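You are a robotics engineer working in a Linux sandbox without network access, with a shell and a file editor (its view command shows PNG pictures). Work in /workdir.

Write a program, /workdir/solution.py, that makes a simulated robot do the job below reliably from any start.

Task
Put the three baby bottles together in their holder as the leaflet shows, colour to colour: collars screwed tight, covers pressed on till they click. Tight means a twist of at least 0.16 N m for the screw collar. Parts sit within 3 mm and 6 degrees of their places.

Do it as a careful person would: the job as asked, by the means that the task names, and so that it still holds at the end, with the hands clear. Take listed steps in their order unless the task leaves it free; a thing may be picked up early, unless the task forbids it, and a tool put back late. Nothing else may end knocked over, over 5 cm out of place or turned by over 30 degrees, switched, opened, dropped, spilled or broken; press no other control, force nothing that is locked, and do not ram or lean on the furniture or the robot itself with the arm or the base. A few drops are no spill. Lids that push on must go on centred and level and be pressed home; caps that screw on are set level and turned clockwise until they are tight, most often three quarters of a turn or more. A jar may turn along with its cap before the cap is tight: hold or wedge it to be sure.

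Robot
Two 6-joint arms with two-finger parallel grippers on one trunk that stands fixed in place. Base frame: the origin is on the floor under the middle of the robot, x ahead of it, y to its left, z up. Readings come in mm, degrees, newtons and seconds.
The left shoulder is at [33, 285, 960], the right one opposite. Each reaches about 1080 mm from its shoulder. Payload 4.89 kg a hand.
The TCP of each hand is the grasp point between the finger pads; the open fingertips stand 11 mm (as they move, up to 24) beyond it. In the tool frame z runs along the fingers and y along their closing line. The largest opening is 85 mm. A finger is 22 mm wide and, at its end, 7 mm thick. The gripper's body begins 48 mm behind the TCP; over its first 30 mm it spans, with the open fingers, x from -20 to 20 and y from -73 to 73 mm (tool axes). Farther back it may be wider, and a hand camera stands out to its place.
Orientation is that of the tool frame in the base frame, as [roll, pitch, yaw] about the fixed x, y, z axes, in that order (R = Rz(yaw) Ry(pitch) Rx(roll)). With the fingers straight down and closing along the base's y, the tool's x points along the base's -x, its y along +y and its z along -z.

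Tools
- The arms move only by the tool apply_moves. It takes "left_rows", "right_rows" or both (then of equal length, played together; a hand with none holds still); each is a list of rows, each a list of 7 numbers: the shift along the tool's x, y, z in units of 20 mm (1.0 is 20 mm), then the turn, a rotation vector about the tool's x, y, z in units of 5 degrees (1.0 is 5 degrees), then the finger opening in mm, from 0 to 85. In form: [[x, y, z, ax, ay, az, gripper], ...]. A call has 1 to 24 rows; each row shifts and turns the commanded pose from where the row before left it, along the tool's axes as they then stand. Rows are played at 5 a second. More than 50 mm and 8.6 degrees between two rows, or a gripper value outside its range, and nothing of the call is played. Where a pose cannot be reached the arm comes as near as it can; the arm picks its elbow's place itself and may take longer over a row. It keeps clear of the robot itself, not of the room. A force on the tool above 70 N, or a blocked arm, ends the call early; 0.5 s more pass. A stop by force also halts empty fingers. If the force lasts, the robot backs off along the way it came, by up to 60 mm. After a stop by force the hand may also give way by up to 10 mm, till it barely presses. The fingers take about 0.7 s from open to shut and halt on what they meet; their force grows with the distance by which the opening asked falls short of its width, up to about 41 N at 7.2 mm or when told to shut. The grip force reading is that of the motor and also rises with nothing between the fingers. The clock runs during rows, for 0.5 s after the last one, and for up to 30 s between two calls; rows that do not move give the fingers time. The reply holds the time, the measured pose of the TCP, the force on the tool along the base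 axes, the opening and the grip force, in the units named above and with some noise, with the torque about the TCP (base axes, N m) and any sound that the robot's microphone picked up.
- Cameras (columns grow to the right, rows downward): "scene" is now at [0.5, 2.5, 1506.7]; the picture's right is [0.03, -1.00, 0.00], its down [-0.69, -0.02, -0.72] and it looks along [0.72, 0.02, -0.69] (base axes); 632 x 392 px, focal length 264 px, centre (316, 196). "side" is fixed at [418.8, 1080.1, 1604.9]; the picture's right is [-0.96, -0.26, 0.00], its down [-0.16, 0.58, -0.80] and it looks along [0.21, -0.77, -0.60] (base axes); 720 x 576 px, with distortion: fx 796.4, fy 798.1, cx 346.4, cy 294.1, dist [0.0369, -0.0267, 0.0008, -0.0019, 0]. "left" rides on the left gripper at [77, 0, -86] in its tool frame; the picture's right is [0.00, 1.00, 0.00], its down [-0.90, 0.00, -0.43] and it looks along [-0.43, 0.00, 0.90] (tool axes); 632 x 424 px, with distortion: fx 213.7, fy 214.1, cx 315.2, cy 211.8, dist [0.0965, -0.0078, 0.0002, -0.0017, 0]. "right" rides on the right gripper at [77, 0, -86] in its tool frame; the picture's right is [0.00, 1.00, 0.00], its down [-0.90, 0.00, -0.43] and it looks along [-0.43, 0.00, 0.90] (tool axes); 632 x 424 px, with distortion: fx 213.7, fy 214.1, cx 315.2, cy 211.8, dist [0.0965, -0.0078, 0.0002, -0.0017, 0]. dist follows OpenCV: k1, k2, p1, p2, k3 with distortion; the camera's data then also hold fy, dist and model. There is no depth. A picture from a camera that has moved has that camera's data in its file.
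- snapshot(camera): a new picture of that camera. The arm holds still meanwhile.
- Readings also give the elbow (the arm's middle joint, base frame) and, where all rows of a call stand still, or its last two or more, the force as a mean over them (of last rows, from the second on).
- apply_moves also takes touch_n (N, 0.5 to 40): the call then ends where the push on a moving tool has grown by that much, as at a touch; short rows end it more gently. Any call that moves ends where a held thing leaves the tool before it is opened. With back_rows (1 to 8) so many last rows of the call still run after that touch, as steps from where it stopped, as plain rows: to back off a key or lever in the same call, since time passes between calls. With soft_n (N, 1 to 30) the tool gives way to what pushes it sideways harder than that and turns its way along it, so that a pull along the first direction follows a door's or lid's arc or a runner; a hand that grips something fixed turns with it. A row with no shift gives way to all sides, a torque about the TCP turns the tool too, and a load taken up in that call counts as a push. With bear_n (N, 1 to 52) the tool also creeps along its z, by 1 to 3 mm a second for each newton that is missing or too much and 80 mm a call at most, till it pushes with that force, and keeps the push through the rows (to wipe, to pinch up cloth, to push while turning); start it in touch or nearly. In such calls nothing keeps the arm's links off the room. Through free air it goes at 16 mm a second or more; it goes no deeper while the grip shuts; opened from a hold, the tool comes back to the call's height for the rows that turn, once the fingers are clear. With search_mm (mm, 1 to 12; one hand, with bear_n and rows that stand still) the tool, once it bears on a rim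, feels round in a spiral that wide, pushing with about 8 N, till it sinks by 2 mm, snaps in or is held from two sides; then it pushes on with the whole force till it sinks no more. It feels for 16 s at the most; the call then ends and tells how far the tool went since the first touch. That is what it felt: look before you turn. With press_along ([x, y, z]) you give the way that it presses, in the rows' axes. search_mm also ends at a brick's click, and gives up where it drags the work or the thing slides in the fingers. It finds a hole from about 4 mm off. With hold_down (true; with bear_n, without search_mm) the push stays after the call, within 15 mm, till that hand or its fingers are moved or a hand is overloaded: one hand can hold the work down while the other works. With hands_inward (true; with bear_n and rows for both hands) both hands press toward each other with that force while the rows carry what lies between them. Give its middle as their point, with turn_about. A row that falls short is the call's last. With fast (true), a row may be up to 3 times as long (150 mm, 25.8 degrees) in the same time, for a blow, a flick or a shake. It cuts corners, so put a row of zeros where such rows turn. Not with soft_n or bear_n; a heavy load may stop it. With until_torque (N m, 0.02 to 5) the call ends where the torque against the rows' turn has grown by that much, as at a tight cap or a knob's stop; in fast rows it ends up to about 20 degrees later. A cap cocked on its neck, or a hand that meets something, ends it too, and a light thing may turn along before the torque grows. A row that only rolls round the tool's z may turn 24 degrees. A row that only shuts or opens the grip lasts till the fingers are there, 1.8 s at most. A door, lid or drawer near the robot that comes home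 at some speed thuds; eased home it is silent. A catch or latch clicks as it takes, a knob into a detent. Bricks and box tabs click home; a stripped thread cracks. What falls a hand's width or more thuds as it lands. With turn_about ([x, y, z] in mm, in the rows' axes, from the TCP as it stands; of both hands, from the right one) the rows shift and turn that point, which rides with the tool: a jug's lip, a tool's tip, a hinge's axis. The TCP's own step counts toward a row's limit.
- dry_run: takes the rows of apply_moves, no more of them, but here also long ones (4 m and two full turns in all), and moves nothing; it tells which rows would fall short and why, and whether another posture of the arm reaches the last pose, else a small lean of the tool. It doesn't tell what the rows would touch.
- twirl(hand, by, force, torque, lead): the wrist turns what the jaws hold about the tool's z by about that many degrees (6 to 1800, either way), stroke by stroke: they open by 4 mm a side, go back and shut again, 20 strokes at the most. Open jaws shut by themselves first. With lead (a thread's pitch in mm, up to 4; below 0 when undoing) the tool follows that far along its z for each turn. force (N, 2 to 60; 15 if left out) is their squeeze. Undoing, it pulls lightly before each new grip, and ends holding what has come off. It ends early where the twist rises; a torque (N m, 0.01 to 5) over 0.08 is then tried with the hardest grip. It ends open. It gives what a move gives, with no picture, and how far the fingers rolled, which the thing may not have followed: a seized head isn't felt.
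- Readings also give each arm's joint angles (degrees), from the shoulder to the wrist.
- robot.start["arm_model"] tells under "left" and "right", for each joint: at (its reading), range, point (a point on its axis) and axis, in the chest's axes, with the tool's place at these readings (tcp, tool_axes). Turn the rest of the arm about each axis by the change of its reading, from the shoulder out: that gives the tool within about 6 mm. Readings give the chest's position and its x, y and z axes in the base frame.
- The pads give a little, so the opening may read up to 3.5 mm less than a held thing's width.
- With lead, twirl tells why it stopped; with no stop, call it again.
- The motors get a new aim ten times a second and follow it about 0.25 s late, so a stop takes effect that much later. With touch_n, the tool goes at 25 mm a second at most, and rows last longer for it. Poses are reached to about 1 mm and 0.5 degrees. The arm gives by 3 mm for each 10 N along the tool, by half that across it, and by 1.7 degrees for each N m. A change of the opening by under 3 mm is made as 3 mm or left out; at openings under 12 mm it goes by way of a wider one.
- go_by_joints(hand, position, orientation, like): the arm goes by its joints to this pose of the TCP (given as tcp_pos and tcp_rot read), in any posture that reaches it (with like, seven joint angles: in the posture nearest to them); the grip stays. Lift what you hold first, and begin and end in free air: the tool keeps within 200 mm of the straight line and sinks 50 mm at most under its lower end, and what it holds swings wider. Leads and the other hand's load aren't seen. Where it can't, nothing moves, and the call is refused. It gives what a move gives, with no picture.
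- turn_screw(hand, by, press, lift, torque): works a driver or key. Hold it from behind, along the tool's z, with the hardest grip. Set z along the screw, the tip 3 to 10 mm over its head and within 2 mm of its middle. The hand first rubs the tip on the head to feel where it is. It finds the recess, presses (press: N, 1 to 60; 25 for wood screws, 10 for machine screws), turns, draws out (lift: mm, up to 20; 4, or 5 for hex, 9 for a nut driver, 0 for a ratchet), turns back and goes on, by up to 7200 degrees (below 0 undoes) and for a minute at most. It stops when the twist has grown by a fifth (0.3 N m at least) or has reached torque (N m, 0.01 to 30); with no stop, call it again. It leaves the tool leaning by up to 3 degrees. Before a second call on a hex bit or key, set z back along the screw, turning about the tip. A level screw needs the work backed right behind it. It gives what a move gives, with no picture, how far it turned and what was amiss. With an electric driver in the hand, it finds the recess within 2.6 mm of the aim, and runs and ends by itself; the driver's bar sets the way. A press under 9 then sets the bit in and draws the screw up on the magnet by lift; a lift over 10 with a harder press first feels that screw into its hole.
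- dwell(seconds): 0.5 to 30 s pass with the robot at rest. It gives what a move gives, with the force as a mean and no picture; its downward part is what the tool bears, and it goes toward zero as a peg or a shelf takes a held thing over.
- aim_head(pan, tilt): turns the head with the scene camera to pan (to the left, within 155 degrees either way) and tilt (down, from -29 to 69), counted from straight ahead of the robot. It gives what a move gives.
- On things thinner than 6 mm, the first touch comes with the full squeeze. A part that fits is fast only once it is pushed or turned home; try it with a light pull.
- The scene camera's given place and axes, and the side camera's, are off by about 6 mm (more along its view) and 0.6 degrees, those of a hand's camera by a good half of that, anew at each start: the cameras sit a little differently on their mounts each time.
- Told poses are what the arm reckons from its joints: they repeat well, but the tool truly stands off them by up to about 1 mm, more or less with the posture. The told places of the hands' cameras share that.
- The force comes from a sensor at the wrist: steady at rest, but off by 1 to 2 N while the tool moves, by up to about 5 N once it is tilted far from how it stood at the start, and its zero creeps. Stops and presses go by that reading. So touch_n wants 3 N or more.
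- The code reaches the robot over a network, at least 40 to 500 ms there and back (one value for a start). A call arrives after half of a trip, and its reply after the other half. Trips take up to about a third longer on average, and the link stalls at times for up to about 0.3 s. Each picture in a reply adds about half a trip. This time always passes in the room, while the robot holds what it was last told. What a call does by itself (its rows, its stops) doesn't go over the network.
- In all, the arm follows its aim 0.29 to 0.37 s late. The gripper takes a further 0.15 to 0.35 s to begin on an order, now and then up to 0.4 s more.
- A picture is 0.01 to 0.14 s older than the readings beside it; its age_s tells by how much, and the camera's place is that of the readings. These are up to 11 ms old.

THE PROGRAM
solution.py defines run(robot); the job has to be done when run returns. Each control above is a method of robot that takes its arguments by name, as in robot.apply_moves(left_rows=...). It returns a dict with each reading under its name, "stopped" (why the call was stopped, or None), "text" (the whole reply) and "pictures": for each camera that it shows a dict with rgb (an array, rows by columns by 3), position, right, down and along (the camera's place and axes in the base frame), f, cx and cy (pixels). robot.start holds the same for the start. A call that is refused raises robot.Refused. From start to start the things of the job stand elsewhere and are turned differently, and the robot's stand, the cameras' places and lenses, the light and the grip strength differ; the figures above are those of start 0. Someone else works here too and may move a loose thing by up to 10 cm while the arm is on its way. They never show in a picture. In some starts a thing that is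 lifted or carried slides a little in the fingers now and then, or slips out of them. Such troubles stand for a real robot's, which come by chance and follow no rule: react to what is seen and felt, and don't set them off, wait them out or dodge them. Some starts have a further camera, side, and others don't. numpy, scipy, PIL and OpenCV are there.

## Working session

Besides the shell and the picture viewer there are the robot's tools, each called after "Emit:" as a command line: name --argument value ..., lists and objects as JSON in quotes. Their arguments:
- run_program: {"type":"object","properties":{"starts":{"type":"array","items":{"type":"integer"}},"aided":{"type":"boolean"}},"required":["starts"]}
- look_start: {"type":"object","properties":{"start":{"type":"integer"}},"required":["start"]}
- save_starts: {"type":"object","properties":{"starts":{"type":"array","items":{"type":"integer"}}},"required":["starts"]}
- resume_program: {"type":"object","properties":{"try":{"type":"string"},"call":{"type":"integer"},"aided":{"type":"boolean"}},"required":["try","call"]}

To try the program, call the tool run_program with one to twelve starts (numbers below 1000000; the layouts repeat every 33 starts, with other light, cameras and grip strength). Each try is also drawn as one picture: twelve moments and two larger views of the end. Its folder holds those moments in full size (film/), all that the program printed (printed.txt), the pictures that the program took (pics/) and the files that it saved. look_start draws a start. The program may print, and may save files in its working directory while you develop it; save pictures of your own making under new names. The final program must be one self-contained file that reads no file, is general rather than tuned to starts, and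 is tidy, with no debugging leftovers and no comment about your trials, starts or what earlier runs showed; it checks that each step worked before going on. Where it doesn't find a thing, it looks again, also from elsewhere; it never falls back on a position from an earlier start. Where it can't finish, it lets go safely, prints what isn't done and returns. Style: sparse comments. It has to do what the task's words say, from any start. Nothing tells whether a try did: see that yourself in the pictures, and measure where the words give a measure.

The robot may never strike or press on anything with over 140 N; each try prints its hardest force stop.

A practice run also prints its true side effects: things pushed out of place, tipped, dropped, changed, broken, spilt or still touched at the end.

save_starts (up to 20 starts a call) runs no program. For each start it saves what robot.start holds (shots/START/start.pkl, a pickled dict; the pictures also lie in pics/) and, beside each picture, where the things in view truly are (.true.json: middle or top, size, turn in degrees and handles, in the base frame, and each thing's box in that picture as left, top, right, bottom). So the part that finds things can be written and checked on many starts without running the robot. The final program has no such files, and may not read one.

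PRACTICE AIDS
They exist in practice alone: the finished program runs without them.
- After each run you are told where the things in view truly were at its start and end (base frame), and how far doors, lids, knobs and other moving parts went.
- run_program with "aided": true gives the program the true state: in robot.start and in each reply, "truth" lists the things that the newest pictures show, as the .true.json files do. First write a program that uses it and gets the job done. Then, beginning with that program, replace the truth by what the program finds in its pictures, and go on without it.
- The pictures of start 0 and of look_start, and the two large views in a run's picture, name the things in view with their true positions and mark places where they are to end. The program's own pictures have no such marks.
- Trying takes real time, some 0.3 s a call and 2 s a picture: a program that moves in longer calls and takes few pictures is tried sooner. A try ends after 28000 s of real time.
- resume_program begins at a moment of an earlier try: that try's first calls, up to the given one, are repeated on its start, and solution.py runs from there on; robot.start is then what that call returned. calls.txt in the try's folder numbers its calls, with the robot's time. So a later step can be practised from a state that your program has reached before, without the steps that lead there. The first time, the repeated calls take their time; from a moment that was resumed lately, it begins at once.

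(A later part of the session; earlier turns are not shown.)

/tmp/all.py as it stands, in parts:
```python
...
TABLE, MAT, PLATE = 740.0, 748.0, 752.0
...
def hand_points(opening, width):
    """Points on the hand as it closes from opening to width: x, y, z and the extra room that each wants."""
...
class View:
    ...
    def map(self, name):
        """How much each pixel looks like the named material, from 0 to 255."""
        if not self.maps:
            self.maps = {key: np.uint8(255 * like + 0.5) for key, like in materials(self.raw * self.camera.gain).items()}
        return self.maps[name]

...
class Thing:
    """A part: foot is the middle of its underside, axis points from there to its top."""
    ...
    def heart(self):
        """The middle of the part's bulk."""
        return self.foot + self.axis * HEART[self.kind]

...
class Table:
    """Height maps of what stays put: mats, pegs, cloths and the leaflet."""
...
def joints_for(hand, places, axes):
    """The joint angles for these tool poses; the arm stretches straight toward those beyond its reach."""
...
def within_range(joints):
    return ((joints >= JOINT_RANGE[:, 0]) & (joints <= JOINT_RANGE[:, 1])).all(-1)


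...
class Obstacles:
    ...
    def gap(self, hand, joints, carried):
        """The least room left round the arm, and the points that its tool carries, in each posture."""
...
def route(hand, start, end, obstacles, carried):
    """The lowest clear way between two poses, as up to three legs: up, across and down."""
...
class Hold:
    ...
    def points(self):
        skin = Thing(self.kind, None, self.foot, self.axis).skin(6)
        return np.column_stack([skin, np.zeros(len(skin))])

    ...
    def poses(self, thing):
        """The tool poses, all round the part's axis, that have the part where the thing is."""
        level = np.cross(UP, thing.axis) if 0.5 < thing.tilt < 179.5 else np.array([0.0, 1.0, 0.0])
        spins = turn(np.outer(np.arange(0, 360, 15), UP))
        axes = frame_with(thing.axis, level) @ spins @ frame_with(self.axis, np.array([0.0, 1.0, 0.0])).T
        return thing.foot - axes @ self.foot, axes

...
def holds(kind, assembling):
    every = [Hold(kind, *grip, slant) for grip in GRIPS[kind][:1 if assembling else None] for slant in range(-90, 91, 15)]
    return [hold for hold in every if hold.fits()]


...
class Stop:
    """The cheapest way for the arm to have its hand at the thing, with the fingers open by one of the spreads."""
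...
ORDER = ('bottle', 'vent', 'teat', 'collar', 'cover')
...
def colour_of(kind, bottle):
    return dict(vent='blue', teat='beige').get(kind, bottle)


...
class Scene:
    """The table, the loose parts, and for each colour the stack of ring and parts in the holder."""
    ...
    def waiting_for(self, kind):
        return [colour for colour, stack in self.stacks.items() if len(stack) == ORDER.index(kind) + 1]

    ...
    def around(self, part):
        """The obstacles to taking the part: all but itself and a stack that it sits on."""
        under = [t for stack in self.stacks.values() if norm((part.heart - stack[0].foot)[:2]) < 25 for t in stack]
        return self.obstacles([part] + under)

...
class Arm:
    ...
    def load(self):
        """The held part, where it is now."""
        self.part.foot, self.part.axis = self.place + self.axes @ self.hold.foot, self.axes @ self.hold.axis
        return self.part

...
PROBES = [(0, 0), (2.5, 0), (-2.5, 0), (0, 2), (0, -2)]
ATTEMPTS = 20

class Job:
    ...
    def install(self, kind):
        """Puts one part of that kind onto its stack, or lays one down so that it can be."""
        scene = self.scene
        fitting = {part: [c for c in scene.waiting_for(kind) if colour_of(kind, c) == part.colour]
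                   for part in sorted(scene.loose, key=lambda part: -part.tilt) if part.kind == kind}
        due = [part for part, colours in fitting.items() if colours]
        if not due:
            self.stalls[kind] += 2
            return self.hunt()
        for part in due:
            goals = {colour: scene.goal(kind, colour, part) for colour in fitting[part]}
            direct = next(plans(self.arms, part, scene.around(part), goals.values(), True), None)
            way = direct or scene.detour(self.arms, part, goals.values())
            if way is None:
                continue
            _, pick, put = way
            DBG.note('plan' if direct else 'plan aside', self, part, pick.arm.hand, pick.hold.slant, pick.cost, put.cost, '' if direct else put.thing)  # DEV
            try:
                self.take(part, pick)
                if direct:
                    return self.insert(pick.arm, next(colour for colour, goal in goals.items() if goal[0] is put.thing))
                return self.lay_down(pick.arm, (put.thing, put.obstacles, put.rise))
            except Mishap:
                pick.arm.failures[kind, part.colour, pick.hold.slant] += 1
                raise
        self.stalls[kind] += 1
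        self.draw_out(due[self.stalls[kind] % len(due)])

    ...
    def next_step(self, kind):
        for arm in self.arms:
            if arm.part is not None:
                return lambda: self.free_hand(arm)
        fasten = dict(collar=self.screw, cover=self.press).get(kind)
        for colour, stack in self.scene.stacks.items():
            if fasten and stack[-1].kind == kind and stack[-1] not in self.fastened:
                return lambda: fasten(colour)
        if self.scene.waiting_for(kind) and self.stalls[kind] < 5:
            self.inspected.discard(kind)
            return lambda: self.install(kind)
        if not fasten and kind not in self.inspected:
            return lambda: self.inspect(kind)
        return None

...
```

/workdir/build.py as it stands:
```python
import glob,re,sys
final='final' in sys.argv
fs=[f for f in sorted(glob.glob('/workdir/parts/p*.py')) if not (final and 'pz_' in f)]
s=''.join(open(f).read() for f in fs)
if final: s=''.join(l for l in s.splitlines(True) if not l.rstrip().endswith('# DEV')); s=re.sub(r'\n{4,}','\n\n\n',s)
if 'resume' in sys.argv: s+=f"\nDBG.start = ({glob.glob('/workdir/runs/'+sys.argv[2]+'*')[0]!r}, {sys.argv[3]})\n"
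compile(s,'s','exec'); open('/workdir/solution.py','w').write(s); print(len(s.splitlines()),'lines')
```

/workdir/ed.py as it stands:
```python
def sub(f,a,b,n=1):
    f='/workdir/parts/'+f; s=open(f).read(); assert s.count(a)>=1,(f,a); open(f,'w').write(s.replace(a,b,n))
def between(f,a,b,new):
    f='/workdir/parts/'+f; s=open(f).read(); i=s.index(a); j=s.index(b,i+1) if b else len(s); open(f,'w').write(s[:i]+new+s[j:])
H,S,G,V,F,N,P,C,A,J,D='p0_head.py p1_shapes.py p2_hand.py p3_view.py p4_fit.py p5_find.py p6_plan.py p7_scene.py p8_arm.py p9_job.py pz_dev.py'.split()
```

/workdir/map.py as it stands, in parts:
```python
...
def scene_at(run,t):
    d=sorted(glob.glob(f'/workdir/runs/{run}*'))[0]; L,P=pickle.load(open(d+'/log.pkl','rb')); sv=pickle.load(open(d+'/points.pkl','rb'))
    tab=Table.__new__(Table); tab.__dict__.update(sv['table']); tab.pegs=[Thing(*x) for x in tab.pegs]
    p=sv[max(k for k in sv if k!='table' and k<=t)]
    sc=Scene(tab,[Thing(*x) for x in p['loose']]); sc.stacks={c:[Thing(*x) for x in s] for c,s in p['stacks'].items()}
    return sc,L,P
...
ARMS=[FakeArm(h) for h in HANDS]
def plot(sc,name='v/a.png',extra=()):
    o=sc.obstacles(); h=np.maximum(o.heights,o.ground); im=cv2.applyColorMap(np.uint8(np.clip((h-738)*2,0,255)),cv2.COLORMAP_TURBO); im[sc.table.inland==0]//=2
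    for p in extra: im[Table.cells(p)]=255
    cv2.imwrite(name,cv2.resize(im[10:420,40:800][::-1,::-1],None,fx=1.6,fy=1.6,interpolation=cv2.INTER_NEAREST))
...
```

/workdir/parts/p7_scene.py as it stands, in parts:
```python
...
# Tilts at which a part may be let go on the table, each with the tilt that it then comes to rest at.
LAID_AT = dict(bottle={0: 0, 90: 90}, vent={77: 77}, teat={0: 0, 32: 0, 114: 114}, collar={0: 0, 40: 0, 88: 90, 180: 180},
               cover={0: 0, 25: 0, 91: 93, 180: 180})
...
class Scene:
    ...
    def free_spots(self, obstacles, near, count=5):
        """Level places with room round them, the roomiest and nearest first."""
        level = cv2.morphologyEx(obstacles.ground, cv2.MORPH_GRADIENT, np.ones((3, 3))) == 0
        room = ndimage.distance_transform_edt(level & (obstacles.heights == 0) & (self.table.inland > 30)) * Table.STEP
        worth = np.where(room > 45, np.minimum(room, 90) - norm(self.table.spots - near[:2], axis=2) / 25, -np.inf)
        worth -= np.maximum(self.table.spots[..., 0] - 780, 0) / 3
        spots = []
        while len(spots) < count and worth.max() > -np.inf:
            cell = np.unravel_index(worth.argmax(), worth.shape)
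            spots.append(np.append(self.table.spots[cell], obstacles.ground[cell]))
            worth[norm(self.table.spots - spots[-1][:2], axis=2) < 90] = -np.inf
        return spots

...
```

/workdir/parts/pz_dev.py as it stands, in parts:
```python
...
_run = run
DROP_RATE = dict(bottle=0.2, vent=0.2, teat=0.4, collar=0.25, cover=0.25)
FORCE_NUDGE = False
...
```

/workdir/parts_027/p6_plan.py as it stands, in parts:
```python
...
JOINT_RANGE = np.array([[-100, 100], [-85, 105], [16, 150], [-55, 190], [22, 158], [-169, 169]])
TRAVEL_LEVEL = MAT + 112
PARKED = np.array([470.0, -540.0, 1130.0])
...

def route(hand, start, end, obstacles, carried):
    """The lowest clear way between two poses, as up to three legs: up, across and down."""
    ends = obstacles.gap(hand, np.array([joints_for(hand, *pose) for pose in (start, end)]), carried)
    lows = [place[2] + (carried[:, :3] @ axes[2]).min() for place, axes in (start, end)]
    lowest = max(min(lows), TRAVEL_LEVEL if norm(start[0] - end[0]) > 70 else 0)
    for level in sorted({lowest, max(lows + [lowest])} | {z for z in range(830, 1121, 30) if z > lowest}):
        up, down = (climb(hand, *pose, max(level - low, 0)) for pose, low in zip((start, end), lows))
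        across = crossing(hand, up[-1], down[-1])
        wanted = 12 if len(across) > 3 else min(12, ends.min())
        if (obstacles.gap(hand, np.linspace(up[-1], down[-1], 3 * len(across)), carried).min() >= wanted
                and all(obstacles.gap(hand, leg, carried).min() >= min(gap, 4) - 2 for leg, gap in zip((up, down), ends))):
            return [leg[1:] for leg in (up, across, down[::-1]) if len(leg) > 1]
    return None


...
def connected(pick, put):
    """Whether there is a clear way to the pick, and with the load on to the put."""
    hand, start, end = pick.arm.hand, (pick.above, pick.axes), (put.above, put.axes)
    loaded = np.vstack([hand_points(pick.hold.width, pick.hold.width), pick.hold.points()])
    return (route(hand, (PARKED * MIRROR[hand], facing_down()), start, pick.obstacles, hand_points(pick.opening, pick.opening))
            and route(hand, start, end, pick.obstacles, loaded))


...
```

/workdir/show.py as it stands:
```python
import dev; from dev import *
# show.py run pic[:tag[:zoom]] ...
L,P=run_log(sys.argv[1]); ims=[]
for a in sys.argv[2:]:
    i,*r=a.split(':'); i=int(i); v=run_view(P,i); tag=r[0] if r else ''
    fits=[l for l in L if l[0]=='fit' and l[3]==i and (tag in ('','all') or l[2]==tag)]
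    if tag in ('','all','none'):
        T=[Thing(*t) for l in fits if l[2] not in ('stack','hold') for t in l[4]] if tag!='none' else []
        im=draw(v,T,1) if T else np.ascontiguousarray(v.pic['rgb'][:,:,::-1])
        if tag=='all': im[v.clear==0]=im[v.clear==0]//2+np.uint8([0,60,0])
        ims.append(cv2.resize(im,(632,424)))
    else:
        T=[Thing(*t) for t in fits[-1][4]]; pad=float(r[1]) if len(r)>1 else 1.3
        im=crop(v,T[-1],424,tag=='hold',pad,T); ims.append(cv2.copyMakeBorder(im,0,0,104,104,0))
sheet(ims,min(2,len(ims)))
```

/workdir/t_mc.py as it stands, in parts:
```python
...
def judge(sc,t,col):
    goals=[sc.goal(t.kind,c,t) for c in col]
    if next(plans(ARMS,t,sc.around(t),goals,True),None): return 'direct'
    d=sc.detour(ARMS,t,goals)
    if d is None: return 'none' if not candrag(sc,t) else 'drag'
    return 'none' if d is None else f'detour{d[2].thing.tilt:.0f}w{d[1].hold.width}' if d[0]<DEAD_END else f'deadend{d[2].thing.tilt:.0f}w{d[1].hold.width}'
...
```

View /workdir/v/a.png

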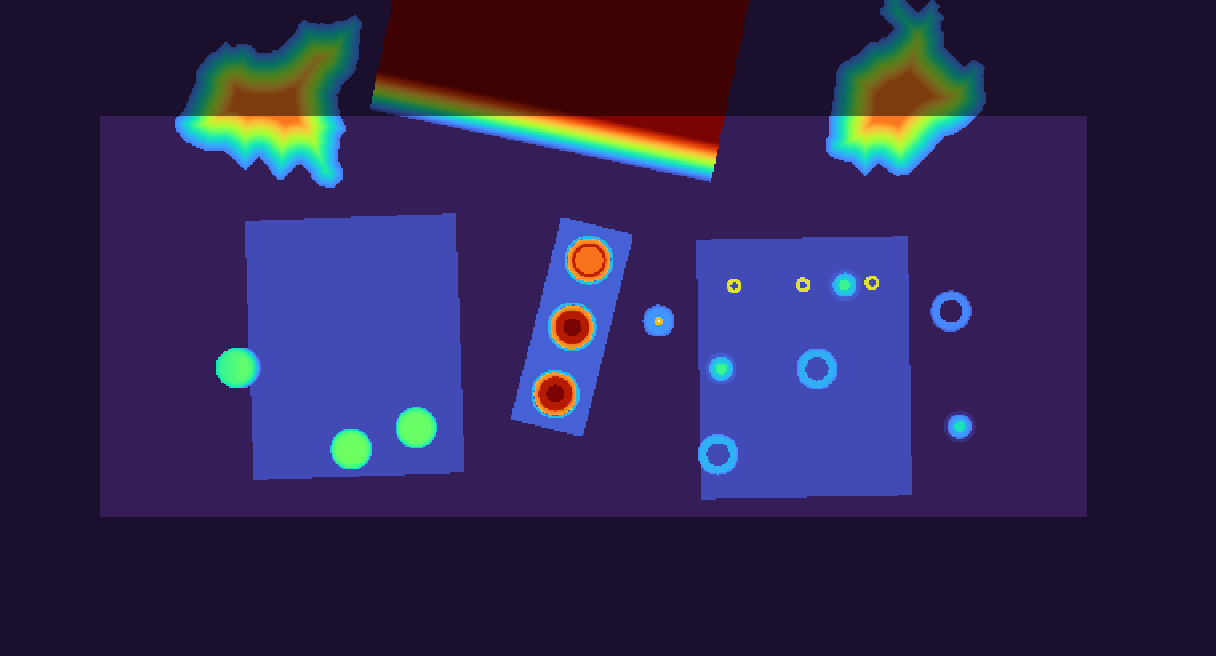

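```bash
cd /workdir && cat t_mc.py; cat t_bad.py | head -30
```

```text
from map import *
# t_mc.py seed n : where do dropped parts end, and can they be got at?
rng=np.random.default_rng(int(sys.argv[1])); runs=[os.path.basename(d) for d in sorted(glob.glob('runs/02[2-4]_start*')) if os.path.exists(d+'/points.pkl')]
TILTS=dict(bottle=[90]*5+[0],vent=[77],teat=[0,0,114,114],collar=[0,0,180,180,90],cover=[0,180,93,93])
def sample():
    while True:
        run=runs[rng.integers(len(runs))]; sv=pickle.load(open(f'runs/{run}/points.pkl','rb')); keys=[k for k in sv if k!='table']
        p=sv[keys[rng.integers(len(keys))]]
        tab=Table.__new__(Table); tab.__dict__.update(sv['table']); tab.pegs=[Thing(*x) for x in tab.pegs]
        sc=Scene(tab,[Thing(*x) for x in p['loose']]); sc.stacks={c:[Thing(*x) for x in s] for c,s in p['stacks'].items()}
        n=min(map(len,sc.stacks.values()))
        if n>5: continue
        kind=ORDER[n-1]; c=[t for t in sc.loose if t.kind==kind and any(colour_of(kind,c)==t.colour for c in sc.waiting_for(kind))]
        if not c: continue
        part=c[rng.integers(len(c))]; col=[c for c in sc.waiting_for(kind) if colour_of(kind,c)==part.colour]
        sc.loose.remove(part); o=sc.obstacles(); u=np.clip(rng.uniform(-0.7,1.4),0,1)
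        for _ in range(30):
            xy=part.heart[:2]*(1-u)+sc.stacks[col[0]][0].foot[:2]*u+rng.normal(0,45 if kind=='bottle' else 35,2)
            if tab.at(tab.inland,xy)<10: continue
            t=resting(part,np.append(xy,TABLE),heading(rng.uniform(0,360),rng.choice(TILTS[kind]))); s=t.skin(3)
            t.foot[2]+=(tab.at(o.ground,s)-s[:,2]).max(); s=t.skin(3)
            if (tab.at(o.heights,s)>s[:,2]).any(): continue
            sc.loose.append(t); return run,sc,t,col
def candrag(sc,part):
    top = part.skin(2)
    top = top[norm((top - part.heart)[:, :2], axis=1) < 12, 2].max(initial=part.lowest)
    spot = np.append(part.heart[:2], part.lowest + 4 if part.tilt > 150 else top)
    j=Job.__new__(Job); j.arms=ARMS; j.scene=sc
    try: j.best_arm(part, sc.around(part), 0, lambda arm: pressing_poses(arm.hand, spot, (12, 24, 36), range(0, 360, 30))); return True
    except Mishap: return False
def judge(sc,t,col):
    goals=[sc.goal(t.kind,c,t) for c in col]
    if next(plans(ARMS,t,sc.around(t),goals,True),None): return 'direct'
    d=sc.detour(ARMS,t,goals)
    if d is None: return 'none' if not candrag(sc,t) else 'drag'
    return 'none' if d is None else f'detour{d[2].thing.tilt:.0f}w{d[1].hold.width}' if d[0]<DEAD_END else f'deadend{d[2].thing.tilt:.0f}w{d[1].hold.width}'
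if __name__=='__main__':
    bad=[]
    for i in range(int(sys.argv[2])):
        run,sc,t,col=sample(); t0=time.time(); r=judge(sc,t,col)
        near=sorted((round(norm((o.heart-t.heart)[:2])),o.kind) for o in sc.things if o is not t)[:2]
        print(r,t.kind,round(t.tilt),run,t.middle.round(),near,round(time.time()-t0),flush=True)
        if r in ('none','drag'): bad.append((run,[(o.kind,o.colour,o.foot,o.axis) for o in sc.loose],{c:[(o.kind,o.colour,o.foot,o.axis) for o in s] for c,s in sc.stacks.items()},col)); pickle.dump(bad,open(f'v/bad{sys.argv[1]}.pkl','wb'))
from map import *
def bads():
    for f in sorted(glob.glob('v/bad*.pkl')):
        for run,loose,stacks,col in pickle.load(open(f,'rb')):
            sv=pickle.load(open(f'runs/{run}/points.pkl','rb'))
            tab=Table.__new__(Table); tab.__dict__.update(sv['table']); tab.pegs=[Thing(*x) for x in tab.pegs]
            sc=Scene(tab,[Thing(*x) for x in loose]); sc.stacks={c:[Thing(*x) for x in s] for c,s in stacks.items()}
            yield run,sc,sc.loose[-1],col
if __name__=='__main__':
  for run,sc,t,col in bads():
    around=sc.around(t); best=[]
    for arm in ARMS:
        for h in holds(t.kind,False):
            pl,ax=h.poses(t); j=joints_for(arm.hand,pl,ax); ok=within_range(j)&(abs(ax[:,2,1])<0.52)&(ax[:,2,2]<-0.17)
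            if ok.any():
                g=around.gap(arm.hand,j[ok],hand_points(h.width+9,h.width)); best.append((g.max(),arm.hand,h.slant,h.width,Stop(arm,h,t,around,(20,9),80).cost<np.inf))
    print(t.kind,round(t.tilt),run,t.middle.round(),[(round(float(b[0])),)+b[1:] for b in sorted(best)[::-1][:2]])
  run,sc,t,col=[b for b in bads() if b[2].kind=='collar' and b[2].tilt>170][0]
  around=sc.around(t)
  for tilt in (80,88,90,95):
    G=sc.lay_downs(t,around,tilt)
    print(tilt,[(h.slant,round(h.axis@heading(0,180-h.slant)),round(float(min(Stop(ARMS[1],h,*g[:2],(12,),50).cost for g in G)),1)) for h in holds('collar',False)])
```

```bash
cd /workdir && python - <<'EOF'
from ed import *
sub(C,"vent={77: 77}","vent={77: 77, 127: 127}")
sub(J,"part.lowest + 4 if part.tilt > 150 else top)","part.lowest + 4 if part.tilt > 150 and part.kind in ('collar', 'cover') else top)")
sub(P,"def route(hand, start, end, obstacles, carried):","def route(hand, start, end, obstacles, carried, ceiling=1120):")
sub(P,"range(830, 1121, 30)","range(830, ceiling + 1, 30)")
sub(P,"pick.obstacles, loaded))","pick.obstacles, loaded, CARRY_LIMIT))")
sub(P,"TRAVEL_LEVEL = MAT + 112","TRAVEL_LEVEL, CARRY_LIMIT = MAT + 112, 950")
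sub(P,'"""Whether there is a clear way to the pick, and with the load on to the put."""','"""Whether there is a clear way to the pick, and a low one with the load on to the put."""')
sub(C,"""        worth -= np.maximum(self.table.spots[..., 0] - 780, 0) / 3
""","""        worth -= np.maximum(self.table.spots[..., 0] - 780, 0) / 3 + np.maximum(200 - self.table.inland, 0) / 5
""")
EOF
sed -i "s/vent=\[77\]/vent=[77,77,127,180]/; s/runs\/02\[2-4\]_start/runs\/02[2-7]_start/" t_mc.py
(timeout 560 python t_mc.py 11 120 > /tmp/m1 & timeout 560 python t_mc.py 12 120 > /tmp/m2; wait); cat /tmp/m1 /tmp/m2 | awk '{print $2,$3,$1}' | sort | uniq -c
```

```text
      6 bottle 0 direct
      2 bottle 90 detour90w51
     31 bottle 90 direct
     15 collar 0 direct
     21 collar 180 detour88w49
      2 collar 90 detour40w49
      4 collar 90 direct
      1 collar 90 none
     14 cover 0 direct
     14 cover 180 detour91w49
      1 cover 93 detour0w49
      3 cover 93 detour25w49
      2 cover 93 detour91w49
     27 cover 93 direct
      1 cover 93 drag
     16 teat 0 direct
      2 teat 114 detour114w28
      1 teat 114 detour32w11
      8 teat 114 detour32w28
      3 teat 114 direct
     13 teat 114 drag
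      1 vent 127 deadend127w8
     10 vent 127 detour77w8
     11 vent 180 deadend127w8
      2 vent 180 detour77w8
      6 vent 77 detour77w8
     22 vent 77 direct
      1 vent 77 drag
```

```bash
cd /workdir && python - <<'EOF'
from ed import *
sub(J,"self.stalls[kind] += 2","self.stalls[kind] += 3")
sub(J,"self.stalls[kind] < 5","self.stalls[kind] < STALLS")
sub(J,"ATTEMPTS = 20","ATTEMPTS, STALLS = 30, 9")
EOF
cat > t_init.py <<'EOF'
from t_mc import *
import dev
seen={}
for run in runs: seen[int(run.split('start')[1])%33]=run
for lay,run in sorted(seen.items())[int(sys.argv[1])::2]:
    sv=pickle.load(open(f'runs/{run}/points.pkl','rb')); done=set(); out=[]
    for k in sv:
        if k=='table': continue
        sc,_,_=None,None,None; p=sv[k]
        n=min(map(len,p['stacks'].values()))
        if n>5 or n in done: continue
        done.add(n); kind=ORDER[n-1]
        tab=Table.__new__(Table); tab.__dict__.update(sv['table']); tab.pegs=[Thing(*x) for x in tab.pegs]
        sc=Scene(tab,[Thing(*x) for x in p['loose']]); sc.stacks={c:[Thing(*x) for x in s] for c,s in p['stacks'].items()}
        for t in sc.loose:
            if t.kind==kind:
                r=judge(sc,t,[c for c in sc.waiting_for(kind) if colour_of(kind,c)==t.colour])
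                if r!='direct': out.append(f'{kind}{t.tilt:.0f}:{r}')
    print(run,len(done),out,flush=True)
EOF
(timeout 570 python t_init.py 0 > /tmp/m1 & timeout 570 python t_init.py 1 > /tmp/m2; wait); cat /tmp/m1 /tmp/m2
```

```text
025_start33 3 []
025_start35 1 []
026_start37 5 ['vent77:detour77w8', 'vent76:detour77w8']
025_start39 5 []
025_start41 4 []
026_start43 5 []
026_start45 4 []
027_start47 5 []
027_start49 5 []
027_start51 2 []
026_start34 5 []
024_start36 5 []
025_start38 5 ['bottle90:detour90w51', 'vent70:detour77w8']
023_start7 5 ['bottle90:detour90w51', 'vent127:detour77w8', 'vent77:drag']
025_start42 3 []
026_start44 5 ['vent70:detour77w8', 'vent77:detour77w8']
026_start46 3 []
027_start48 1 []
027_start50 4 []
027_start52 2 ['vent70:detour77w8']
```

```bash
cd /workdir && python - <<'EOF'
from ed import *
sub(D,"DROP_RATE = dict(bottle=0.2, vent=0.2, teat=0.4, collar=0.25, cover=0.25)","DROP_RATE = None")
EOF
rm -rf parts_028; cp -r parts parts_028; python build.py
```

```text
2082 lines
```

Emit:
run_program --starts '[66,68,69,73,76,77]'

```text
start 66: the program ran to its end; ended at 1439 s after 638 calls; force stops 0; side effects: none; picture: runs/028_start66/film.png
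truly, at the start (base frame, mm): bottle holder middle [812.0, 64.0, 755.0], turned 23.0 degrees; feeding bottle middle [890.0, 336.0, 799.0], turned -180.0 degrees; vent tube middle [739.0, -157.0, 756.0], turned -168.0 degrees; rubber teat middle [811.0, -168.0, 768.0], turned -153.0 degrees; feeding bottle middle [619.0, 246.0, 799.0], turned -159.0 degrees; vent tube middle [942.0, -209.0, 782.0], turned -106.0 degrees; rubber teat middle [585.0, -248.0, 760.0], turned 86.0 degrees; feeding bottle middle [867.0, 418.0, 799.0], turned -167.0 degrees; vent tube middle [935.0, -375.0, 782.0], turned 19.0 degrees; rubber teat middle [700.0, -395.0, 768.0], turned 100.0 degrees; screw collar middle [595.0, -326.0, 755.0], turned 162.0 degrees; teat cover middle [713.0, 200.0, 771.0], turned 167.0 degrees; screw collar middle [616.0, -149.0, 756.0], turned -114.0 degrees; teat cover middle [628.0, 410.0, 771.0], turned 92.0 degrees; screw collar middle [855.0, -432.0, 750.0], turned 104.0 degrees; teat cover middle [721.0, 335.0, 771.0], turned 61.0 degrees
truly, at the end (base frame, mm): bottle holder middle [805.0, 72.0, 755.0], turned 23.0 degrees; feeding bottle middle [727.0, 39.0, 803.0], turned 68.0 degrees; vent tube middle [883.0, 105.0, 828.0], turned 124.0 degrees; rubber teat middle [803.0, -30.0, 752.0], turned -39.0 degrees; feeding bottle middle [806.0, 72.0, 803.0], turned 133.0 degrees; vent tube middle [727.0, 39.0, 828.0], turned -124.0 degrees; rubber teat middle [727.0, 39.0, 876.0], turned 35.0 degrees; feeding bottle middle [884.0, 106.0, 803.0], turned 164.0 degrees; vent tube middle [806.0, 72.0, 828.0], turned 26.0 degrees; rubber teat middle [806.0, 72.0, 876.0], turned 156.0 degrees; screw collar middle [727.0, 39.0, 854.0], turned 38.0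 degrees; teat cover middle [727.0, 39.0, 880.0], turned 162.0 degrees; screw collar middle [806.0, 72.0, 854.0], turned 46.0 degrees; teat cover middle [806.0, 72.0, 880.0], turned 18.0 degrees; screw collar middle [855.0, -432.0, 750.0], turned 104.0 degrees; teat cover middle [721.0, 335.0, 771.0], turned 61.0 degrees
Note: a bottle has been moved.
Note: the vent slipped out of the fingers.
Note: the teat slipped out of the fingers.
Note: the teat lies badly in the fingers.
Note: the teat slipped out of the fingers.
Note: the left arm was held up.
Not done: no teat on the yellow place; no collar on the yellow place; no cover on the yellow place.

start 68: the program ran to its end; ended at 1127 s after 583 calls; force stops 0; side effects: none; picture: runs/028_start68/film.png
truly, at the start (base frame, mm): bottle holder middle [797.0, 68.0, 755.0], turned 27.0 degrees; feeding bottle middle [773.0, 351.0, 799.0], turned -164.0 degrees; vent tube middle [898.0, -116.0, 759.0], turned 12.0 degrees; rubber teat middle [755.0, -118.0, 768.0], turned -136.0 degrees; feeding bottle middle [890.0, 272.0, 799.0], turned -168.0 degrees; vent tube middle [946.0, -267.0, 753.0], turned -165.0 degrees; rubber teat middle [730.0, -384.0, 760.0], turned -82.0 degrees; feeding bottle middle [853.0, 603.0, 766.0], turned -174.0 degrees; vent tube middle [829.0, -237.0, 761.0], turned -169.0 degrees; rubber teat middle [609.0, -313.0, 768.0], turned -33.0 degrees; screw collar middle [842.0, -383.0, 750.0], turned -59.0 degrees; teat cover middle [690.0, 260.0, 771.0], turned -74.0 degrees; screw collar middle [682.0, -98.0, 758.0], turned -113.0 degrees; teat cover middle [764.0, 473.0, 771.0], turned -16.0 degrees; screw collar middle [706.0, -242.0, 758.0], turned -91.0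 degrees; teat cover middle [613.0, 493.0, 768.0], turned -43.0 degrees
truly, at the end (base frame, mm): bottle holder middle [799.0, 69.0, 755.0], turned 27.0 degrees; feeding bottle middle [723.0, 30.0, 803.0], turned 87.0 degrees; vent tube middle [724.0, 29.0, 828.0], turned 65.0 degrees; rubber teat middle [800.0, 68.0, 876.0], turned -156.0 degrees; feeding bottle middle [800.0, 69.0, 803.0], turned 173.0 degrees; vent tube middle [800.0, 68.0, 828.0], turned 145.0 degrees; rubber teat middle [876.0, 108.0, 876.0], turned -128.0 degrees; feeding bottle middle [876.0, 107.0, 803.0], turned -171.0 degrees; vent tube middle [876.0, 108.0, 828.0], turned 23.0 degrees; rubber teat middle [723.0, 29.0, 876.0], turned -55.0 degrees; screw collar middle [723.0, 30.0, 854.0], turned 136.0 degrees; teat cover middle [723.0, 30.0, 880.0], turned -72.0 degrees; screw collar middle [800.0, 69.0, 854.0], turned 67.0 degrees; teat cover middle [800.0, 69.0, 880.0], turned -76.0 degrees; screw collar middle [876.0, 107.0, 854.0], turned -7.0 degrees; teat cover middle [876.0, 107.0, 880.0], turned -19.0 degrees
Note: a vent has been moved.
Note: the collar slipped out of the fingers.
Note: the collar slipped out of the fingers.
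The three bottles are assembled.

start 69: the program ran to its end; ended at 838 s after 443 calls; force stops 0; side effects: none; picture: runs/028_start69/film.png
truly, at the start (base frame, mm): bottle holder middle [690.0, 77.0, 755.0], turned 157.0 degrees; feeding bottle middle [771.0, 446.0, 799.0], turned -116.0 degrees; vent tube middle [789.0, -87.0, 757.0], turned 50.0 degrees; rubber teat middle [662.0, -101.0, 768.0], turned -17.0 degrees; feeding bottle middle [736.0, 293.0, 799.0], turned 88.0 degrees; vent tube middle [485.0, -198.0, 782.0], turned 19.0 degrees; rubber teat middle [823.0, -380.0, 760.0], turned -89.0 degrees; feeding bottle middle [640.0, 508.0, 799.0], turned -86.0 degrees; vent tube middle [841.0, -223.0, 782.0], turned -18.0 degrees; rubber teat middle [738.0, -234.0, 768.0], turned 73.0 degrees; screw collar middle [839.0, -311.0, 755.0], turned -2.0 degrees; teat cover middle [637.0, 288.0, 771.0], turned 106.0 degrees; screw collar middle [553.0, -106.0, 758.0], turned 154.0 degrees; teat cover middle [540.0, 398.0, 771.0], turned -89.0 degrees; screw collar middle [576.0, -380.0, 750.0], turned -15.0 degrees; teat cover middle [572.0, 515.0, 771.0], turned 86.0 degrees
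truly, at the end (base frame, mm): bottle holder middle [691.0, 74.0, 755.0], turned 156.0 degrees; feeding bottle middle [770.0, 38.0, 803.0], turned -179.0 degrees; vent tube middle [770.0, 38.0, 828.0], turned 110.0 degrees; rubber teat middle [691.0, 74.0, 876.0], turned -9.0 degrees; feeding bottle middle [692.0, 74.0, 803.0], turned 65.0 degrees; vent tube middle [614.0, 110.0, 828.0], turned 51.0 degrees; rubber teat middle [770.0, 38.0, 876.0], turned -91.0 degrees; feeding bottle middle [613.0, 110.0, 803.0], turned -123.0 degrees; vent tube middle [691.0, 73.0, 828.0], turned -28.0 degrees; rubber teat middle [613.0, 110.0, 876.0], turned 90.0 degrees; screw collar middle [770.0, 38.0, 854.0], turned -171.0 degrees; teat cover middle [770.0, 38.0, 880.0], turned 47.0 degrees; screw collar middle [692.0, 74.0, 854.0], turned -71.0 degrees; teat cover middle [692.0, 74.0, 880.0], turned -89.0 degrees; screw collar middle [613.0, 110.0, 854.0], turned 142.0 degrees; teat cover middle [613.0, 110.0, 880.0], turned 85.0 degrees
The three bottles are assembled.

start 73: the program ran to its end; ended at 1230 s after 575 calls; force stops 0; side effects: none; picture: runs/028_start73/film.png
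truly, at the start (base frame, mm): bottle holder middle [805.0, 24.0, 755.0], turned -175.0 degrees; feeding bottle middle [882.0, 488.0, 799.0], turned -39.0 degrees; vent tube middle [983.0, -18.0, 772.0], turned -88.0 degrees; rubber teat middle [790.0, -131.0, 768.0], turned 93.0 degrees; feeding bottle middle [979.0, 199.0, 766.0], turned -152.0 degrees; vent tube middle [943.0, -314.0, 782.0], turned -93.0 degrees; rubber teat middle [853.0, -182.0, 768.0], turned -33.0 degrees; feeding bottle middle [760.0, 473.0, 799.0], turned 109.0 degrees; vent tube middle [877.0, -292.0, 761.0], turned 88.0 degrees; rubber teat middle [583.0, -202.0, 760.0], turned 40.0 degrees; screw collar middle [761.0, -385.0, 750.0], turned -100.0 degrees; teat cover middle [621.0, 281.0, 771.0], turned -139.0 degrees; screw collar middle [698.0, -113.0, 758.0], turned -156.0 degrees; teat cover middle [652.0, 427.0, 771.0], turned -147.0 degrees; screw collar middle [744.0, -229.0, 758.0], turned 140.0 degrees; teat cover middle [761.0, 326.0, 771.0], turned -174.0 degrees
truly, at the end (base frame, mm): bottle holder middle [777.0, 50.0, 755.0], turned -175.0 degrees; feeding bottle middle [863.0, 57.0, 803.0], turned -173.0 degrees; vent tube middle [692.0, 43.0, 828.0], turned -80.0 degrees; rubber teat middle [777.0, 50.0, 876.0], turned 73.0 degrees; feeding bottle middle [778.0, 50.0, 803.0], turned -80.0 degrees; vent tube middle [777.0, 50.0, 828.0], turned -79.0 degrees; rubber teat middle [863.0, 57.0, 876.0], turned 6.0 degrees; feeding bottle middle [692.0, 43.0, 803.0], turned 43.0 degrees; vent tube middle [863.0, 57.0, 828.0], turned 116.0 degrees; rubber teat middle [692.0, 43.0, 876.0], turned 18.0 degrees; screw collar middle [863.0, 57.0, 854.0], turned -93.0 degrees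; teat cover middle [863.0, 57.0, 880.0], turned 179.0 degrees; screw collar middle [778.0, 50.0, 854.0], turned 49.0 degrees; teat cover middle [778.0, 50.0, 880.0], turned 138.0 degrees; screw collar middle [692.0, 43.0, 854.0], turned -15.0 degrees; teat cover middle [692.0, 43.0, 880.0], turned 142.0 degrees
The three bottles are assembled.

start 76: the program ran to its end; ended at 1015 s after 451 calls; force stops 0; side effects: none; picture: runs/028_start76/film.png
truly, at the start (base frame, mm): bottle holder middle [728.0, 20.0, 755.0], turned 141.0 degrees; feeding bottle middle [751.0, 352.0, 799.0], turned 48.0 degrees; vent tube middle [820.0, -184.0, 794.0], turned -90.0 degrees; rubber teat middle [692.0, -132.0, 766.0], turned 123.0 degrees; feeding bottle middle [849.0, 227.0, 799.0], turned 180.0 degrees; vent tube middle [759.0, -264.0, 761.0], turned -138.0 degrees; rubber teat middle [697.0, -418.0, 764.0], turned 152.0 degrees; feeding bottle middle [580.0, 410.0, 799.0], turned 172.0 degrees; vent tube middle [820.0, -406.0, 782.0], turned 176.0 degrees; rubber teat middle [874.0, -253.0, 768.0], turned -85.0 degrees; screw collar middle [543.0, -324.0, 755.0], turned 120.0 degrees; teat cover middle [572.0, 205.0, 771.0], turned -122.0 degrees; screw collar middle [593.0, -171.0, 758.0], turned 14.0 degrees; teat cover middle [602.0, 303.0, 771.0], turned -15.0 degrees; screw collar middle [625.0, -301.0, 758.0], turned 12.0 degrees; teat cover middle [673.0, 445.0, 769.0], turned 76.0 degrees
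truly, at the end (base frame, mm): bottle holder middle [730.0, 20.0, 755.0], turned 141.0 degrees; feeding bottle middle [797.0, -35.0, 803.0], turned 47.0 degrees; vent tube middle [731.0, 20.0, 828.0], turned -90.0 degrees; rubber teat middle [797.0, -35.0, 876.0], turned 103.0 degrees; feeding bottle middle [730.0, 20.0, 803.0], turned 147.0 degrees; vent tube middle [797.0, -35.0, 828.0], turned 117.0 degrees; rubber teat middle [730.0, 20.0, 876.0], turned -152.0 degrees; feeding bottle middle [664.0, 74.0, 803.0], turned 105.0 degrees; vent tube middle [663.0, 74.0, 828.0], turned 101.0 degrees; rubber teat middle [663.0, 74.0, 876.0], turned -102.0 degrees; screw collar middle [797.0, -35.0, 854.0], turned 29.0 degrees; teat cover middle [797.0, -35.0, 880.0], turned -78.0 degrees; screw collar middle [730.0, 20.0, 854.0], turned -145.0 degrees; teat cover middle [730.0, 20.0, 880.0], turned -76.0 degrees; screw collar middle [664.0, 74.0, 854.0], turned 170.0 degrees; teat cover middle [664.0, 74.0, 880.0], turned 40.0 degrees
The three bottles are assembled.

start 77: the program ran to its end; ended at 1078 s after 508 calls; force stops 0; side effects: none; picture: runs/028_start77/film.png
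truly, at the start (base frame, mm): bottle holder middle [653.0, -25.0, 755.0], turned -18.0 degrees; feeding bottle middle [782.0, 294.0, 799.0], turned 98.0 degrees; vent tube middle [735.0, -212.0, 761.0], turned 103.0 degrees; rubber teat middle [666.0, -192.0, 768.0], turned -73.0 degrees; feeding bottle middle [705.0, 193.0, 799.0], turned -23.0 degrees; vent tube middle [576.0, -478.0, 782.0], turned 48.0 degrees; rubber teat middle [493.0, -320.0, 765.0], turned 136.0 degrees; feeding bottle middle [698.0, 398.0, 799.0], turned 28.0 degrees; vent tube middle [834.0, -424.0, 757.0], turned -137.0 degrees; rubber teat middle [601.0, -292.0, 768.0], turned -47.0 degrees; screw collar middle [491.0, -416.0, 755.0], turned -120.0 degrees; teat cover middle [553.0, 215.0, 771.0], turned -143.0 degrees; screw collar middle [568.0, -181.0, 756.0], turned 170.0 degrees; teat cover middle [665.0, 299.0, 771.0], turned 162.0 degrees; screw collar middle [600.0, -382.0, 758.0], turned -154.0 degrees; teat cover middle [579.0, 307.0, 771.0], turned 163.0 degrees
truly, at the end (base frame, mm): bottle holder middle [656.0, -26.0, 755.0], turned -18.0 degrees; feeding bottle middle [575.0, 0.0, 803.0], turned 93.0 degrees; vent tube middle [739.0, -52.0, 828.0], turned 91.0 degrees; rubber teat middle [656.0, -26.0, 876.0], turned -49.0 degrees; feeding bottle middle [656.0, -26.0, 803.0], turned -52.0 degrees; vent tube middle [575.0, 0.0, 828.0], turned 134.0 degrees; rubber teat middle [738.0, -51.0, 876.0], turned 166.0 degrees; feeding bottle middle [738.0, -52.0, 803.0], turned 12.0 degrees; vent tube middle [656.0, -26.0, 828.0], turned 127.0 degrees; rubber teat middle [575.0, 0.0, 876.0], turned -51.0 degrees; screw collar middle [575.0, 0.0, 854.0], turned 66.0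 degrees; teat cover middle [575.0, 0.0, 880.0], turned -142.0 degrees; screw collar middle [656.0, -26.0, 854.0], turned -28.0 degrees; teat cover middle [656.0, -26.0, 880.0], turned 117.0 degrees; screw collar middle [738.0, -52.0, 854.0], turned 69.0 degrees; teat cover middle [738.0, -52.0, 880.0], turned 73.0 degrees
The three bottles are assembled.
```

```bash
cd /workdir && grep -v " stack \|CHECK" runs/028_start66/trace.txt | cut -c1-160 | awk '$1>400 && $1<1130' | grep -v " holder " | head -120
```

```text
 403.3 c186 at part [ 0.36 -0.55 -0.01] None
 404.9 c187 gripped 20.00 [-0.2  0.6  0.2]
 412.2 c191    p47 hold blue vent s0.80/38 d [-0.2 -0.1  0.3] a0.3 
 423.7 c196 lowered [ 0.04 -0.35 -0.31] stop22 touch [-0.4  0.6  2. ] 20.00
 427.9 c199    p48 placed blue vent s0.81/42 d [-0.5 -0.5 -1.9] a1.6 
 450.6 c208    p52 placed blue vent s0.78/207 d [ 0.3 -0.2  0.9] a0.5 
 450.6 c208    p52 placed blue vent s0.83/196 d [-0.3 -0.4  1. ] a0.7 
 450.6 c208    p52 placed blue vent s0.74/168 d [-0.8 -0.6  0.8] a0.5 
 450.6 c208 plan <beige teat [ 584.6 -248.8  760.8] t1 s0.81> right 0 1.34 0.18 
 457.2 c211    p53 target beige teat s0.95/86 d [0.1 0.3 0.1] a1.2 
 465.5 c215 at part [ 0.42  0.48 -0.01] None
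 467.2 c216 gripped 22.30 [-1.  -0.5 -0.1]
 474.2 c220    p54 hold beige teat s0.50/76 d [ 0.3 -0.2  0. ] a0.5 
 481.7 c224 lowered [ 1.   0.2 12.3] stop11 touch [-0.1 -0.2  1.8] 22.30
 485.5 c225 pushed [-1.01 -0.31  0.21] None [ 0.1 -0.9  2.1] 27.50
 489.3 c227 caged [-0.  -0.4 -2.2] stop4 touch  [-0.4  0.   0.3] 29.90
 492.7 c230    p55 placed beige teat s0.96/98 d [-1.5  0.1  2.1] a0.6 
 492.7 c230 plan <beige teat [ 699.5 -395.2  767.9] t1 s0.92> right -15 0.97 1.04 
 498.6 c233    p56 target beige teat s1.03/86 d [-0.   0.2  0.3] a0.5 
 506.9 c237 at part [0.17 0.41 0.36] None
 508.5 c238 gripped 22.30 [-0.4  0.7 -0.1]
 515.9 c241    TEXT heard: thud stop13 the held thing left the tool; the commanded pose is now the measured one
 517.6 c242 MISHAP the teat slipped out of the fingers
 535.6 c250    p60 placed beige teat s0.11/252 d [-2.5 -3.  -0.2] a23.6 
 535.6 c250 search 1 [<beige teat [863.  -81.1 753.2] t114 s0.90>]
 535.6 c250 plan <beige teat [863.  -81.1 753.2] t114 s0.90> right -75 29.01 40.42 
 542.9 c253    p61 target beige teat s1.00/88 d [ 0.1 -0.5 -0.1] a0.3 
 551.2 c257 at part [0.64 0.77 0.19] None
 552.9 c258 gripped 22.30 [-1.   1.4  0.8]
 555.2 c259 MISHAP the teat lies badly in the fingers
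 560.4 c263    p62 hold beige teat s1.04/107 d [-0.9 -0.1  1.3] a0.1 
 567.6 c266 laid [ 0.2  0.2 -2.1] None [-1.1  2.3  3.9] 22.30
 595.4 c278 search 1 [<beige teat [784.  -65.2 752.9] t114 s0.93>]
 595.4 c278 plan aside <beige teat [784.  -65.2 752.9] t114 s0.93> left 90 3.27 9.30 <beige teat [822.  280.  775.9] t32 s0.00>
 616.0 c283    p67 target beige teat s0.76/95 d [-0.5 -0.8 -0.3] a0.1 
 623.1 c286 at part [0.21 0.12 0.38] None
 625.5 c287 gripped 22.30 [ 0.3 -0.2 -1. ]
 636.2 c292    p68 hold beige teat s0.69/76 d [-1.6  0.2  1. ] a0.0 
 644.8 c296 laid [-0.3 -1.  -1.6] stop15 touch [0.1 2.2 3.2] 22.30
 667.7 c307 search 1 [<beige teat [821.6 291.7 768. ] t0 s1.16>]
 667.7 c307 plan <beige teat [821.6 291.7 768. ] t0 s1.16> left 0 0.28 0.16 
 672.4 c310    p73 target beige teat s1.11/89 d [ 0.1 -0.2  0.3] a0.5 
 680.7 c314 at part [-0.28  0.11  0.34] None
 682.8 c315 gripped 22.00 [0.  0.5 0.3]
 689.0 c319    p74 hold beige teat s0.80/78 d [-0.5  0.5 -0.4] a1.3 
 700.7 c326 lowered [-0.1  0.2 10.2] stop12 touch [-0.4  0.4  0.1] 27.30
 703.2 c327 pushed [0.21 0.26 0.3 ] None [0.3 0.4 0.3] 28.10
 707.2 c329 caged [ 0.2 -0.3 -1.9] stop5 touch  [0.1 0.8 0.9] 29.90
 710.6 c332    p75 placed beige teat s0.94/98 d [ 0.2 -0.9  1.5] a0.2 
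 710.6 c332 plan <beige teat [ 810.5 -168.7  767.8] t0 s1.05> left 15 3.14 0.68 
 715.5 c335    p76 target beige teat s1.13/88 d [-0.6 -0.   0. ] a0.0 
 723.7 c339 at part [ 0.34  0.02 -0.23] None
 725.4 c340 gripped 22.00 [0.5 0.6 1.6]
 731.7 c343    TEXT heard: thud stop7 the held thing left the tool; the commanded pose is now the measured one
 733.4 c344 MISHAP the teat slipped out of the fingers
 757.0 c353    p80 placed beige teat s0.18/284 d [ 1.6 -1.2  3.1] a35.2 
 757.0 c353 search 1 [<beige teat [943.9 -46.9 752.5] t113 s0.99>]
 757.0 c353 nudge <beige teat [943.9 -46.9 752.5] t113 s0.99> left [-58.   15.5   0. ] 24.00
 770.6 c356 touching [ 0.7  0.1 -3.5] stop22 touch [0.  0.2 1.4]
 773.9 c357 dragged [-58.   15.7 -12.8] None [0.8 0.5 0.1]
 799.0 c368 search 1 [<beige teat [939.4 -46.9 752.9] t113 s0.96>]
 799.0 c368 nudge <beige teat [939.4 -46.9 752.9] t113 s0.96> left [-58.   15.5   0. ] 24.00
 811.3 c371 touching [ 0.4  0.1 -3.2] stop22 touch [0.4 0.3 2.3]
 814.6 c372 dragged [-57.5  15.5 -12.6] None [ 1.  -0.1  0.7]
 839.8 c383 search 1 [<beige teat [935.1 -46.7 753.2] t114 s0.98>]
 839.8 c383 nudge <beige teat [935.1 -46.7 753.2] t114 s0.98> left [-58.   15.5   0. ] 24.00
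 851.8 c386 touching [-0.5 -0.3 -5. ] stop22 touch [0.9 0.  2.2]
 855.1 c387 dragged [-58.6  15.  -11.9] None [1.3 0.1 1. ]
 880.3 c398 search 1 [<beige teat [927.5 -44.4 752.5] t114 s1.01>]
 880.3 c398 nudge <beige teat [927.5 -44.4 752.5] t114 s1.01> left [-60.   0.   0.] 24.00
 893.4 c401 touching [ 0.2 -0.5 -4.6] stop22 touch [ 0.2 -0.4  1.7]
 896.9 c402 dragged [-60.    0.3 -10.6] None [0.9 0.2 0.8]
 922.0 c413 search 1 [<beige teat [911.3 -33.3 752.7] t113 s1.02>]
 922.0 c413 nudge <beige teat [911.3 -33.3 752.7] t113 s1.02> left [-58.  -15.5   0. ] 24.00
 934.4 c416 touching [-0.6 -0.5 -4.3] stop22 touch [0.7 0.3 1.8]
 937.8 c417 dragged [-58.1 -15.7  -8.8] None [1.  0.  1.2]
 962.0 c428 search 1 [<beige teat [887.6 -20.2 752.6] t114 s1.00>]
 962.0 c428 nudge <beige teat [887.6 -20.2 752.6] t114 s1.00> left [-52. -30.   0.] 12.00
 973.6 c431 touching [-0.  -0.5 -3. ] stop22 touch [0.5 0.8 2.2]
 977.1 c432 dragged [-52.2 -29.7  -8.6] None [0.5 0.2 0.9]
1000.2 c443 search 1 [<beige teat [834.  -20.7 749.8] t112 s0.51>]
1000.2 c443 nudge <beige teat [834.  -20.7 749.8] t112 s0.51> left [-30. -52.   0.] 12.00
1012.6 c446 touching [ 0.3 -0.1 -2.6] stop22 touch [ 0.7 -0.5  1.7]
1015.9 c447 dragged [-29.3 -51.6  -9.6] None [0.5 0.7 0.7]
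1041.2 c458 search 1 [<beige teat [829.  -21.9 752.2] t113 s1.00>]
1041.2 c458 nudge <beige teat [829.  -21.9 752.2] t113 s1.00> left [-30. -52.   0.] 12.00
1054.0 c461 touching [-0.  -0.2 -3.7] stop22 touch [0.6 0.  1.7]
1057.2 c462 dragged [-30.3 -51.2  -9.1] None [0.  0.5 0.6]
1083.0 c473 search 1 [<beige teat [803.7 -30.2 752.5] t114 s0.98>]
1083.0 c473 nudge <beige teat [803.7 -30.2 752.5] t114 s0.98> left [ 30. -52.   0.] 0.00
1095.3 c476 touching [ 1.2 -0.5 -2.2] stop21 touch [-0.1  0.7  1.3]
1098.6 c477    TEXT left hand out of reach, approached as far as the arm can: row 12 (row 12: joint 3 at its end (1 is at the shoulder); short by 2.0 mm and 0.0
1098.6 c477 dragged [ 28.1 -49.8  -8.2] None [-0.6  1.   0.8]
1099.9 c478    TEXT left hand out of reach, approached as far as the arm can: row 2 (row 2: joint 3 at its end (1 is at the shoulder); short by 14.0 mm and 0.0 
1101.4 c479    TEXT left hand out of reach, approached as far as the arm can: row 3 (row 3: joint 3 at its end (1 is at the shoulder); short by 14.0 mm and 0.0 
1125.8 c489 search 1 [<beige teat [802.2 -30.5 753.4] t114 s1.01>]
1125.8 c489 MISHAP the left arm was held up
```

```bash
cd /workdir && cat > t_y7.py <<'EOF'
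import dev; from dev import *
from map import scene_at, ARMS, plot
for c in (353,413,443,458,473,489):
    sc,L,P=scene_at('028_start66',c); t=[t for t in sc.loose if t.kind=='teat'][0]; around=sc.around(t); best=[]
    for arm in ARMS:
        for h in holds(t.kind,False):
            pl,ax=h.poses(t); j=joints_for(arm.hand,pl,ax); ok=within_range(j)&(abs(ax[:,2,1])<0.52)&(ax[:,2,2]<-0.17)
            if ok.any():
                g=around.gap(arm.hand,j[ok],hand_points(h.width+9,h.width)); best.append((g.max(),arm.hand,h.slant,h.width,Stop(arm,h,t,around,(20,9),80).cost<np.inf))
    print(c,t.heart.round(),t.axis.round(2),[(round(float(b[0])),)+b[1:] for b in sorted(best)[::-1][:3]])
plot(sc,extra=[t.heart]); print(len(P)); 
EOF
python t_y7.py; cp v/a.png v/b.png; python show.py 028_start66 80:none 108:none; python - <<'EOF'
import cv2,numpy as np
a=cv2.imread('/workdir/v/a.png'); b=cv2.imread('/workdir/v/b.png')[:540]; b=cv2.resize(b,(a.shape[1],int(b.shape[0]*a.shape[1]/b.shape[1]))); cv2.imwrite('/workdir/v/a.png',np.vstack([a,b]))
EOF
```

```text
353 [945. -52. 755.] [-0.16  0.91 -0.39] [(-1, 'left', -75, 28, np.False_), (-10, 'left', 75, 28, np.False_), (-10, 'left', -60, 28, np.False_)]
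413 [908. -38. 755.] [ 0.48  0.78 -0.39] [(-10, 'left', -90, 28, np.False_), (-10, 'left', 90, 28, np.False_), (-36, 'left', 90, 11, np.False_)]
443 [839. -19. 752.] [-0.88 -0.28 -0.38] [(-1, 'right', 90, 28, np.False_), (-1, 'left', -90, 28, np.False_), (-1, 'left', 90, 28, np.False_)]
458 [831. -27. 755.] [-0.31  0.87 -0.39] [(-10, 'right', 90, 28, np.False_), (-10, 'right', 75, 28, np.False_), (-10, 'right', -60, 28, np.False_)]
473 [806. -35. 755.] [-0.31  0.86 -0.4 ] [(-10, 'right', 90, 28, np.False_), (-10, 'right', 75, 28, np.False_), (-10, 'right', -60, 28, np.False_)]
489 [804. -35. 756.] [-0.39  0.83 -0.4 ] [(-10, 'right', 90, 28, np.False_), (-10, 'right', 75, 28, np.False_), (-10, 'right', -60, 28, np.False_)]
131
```

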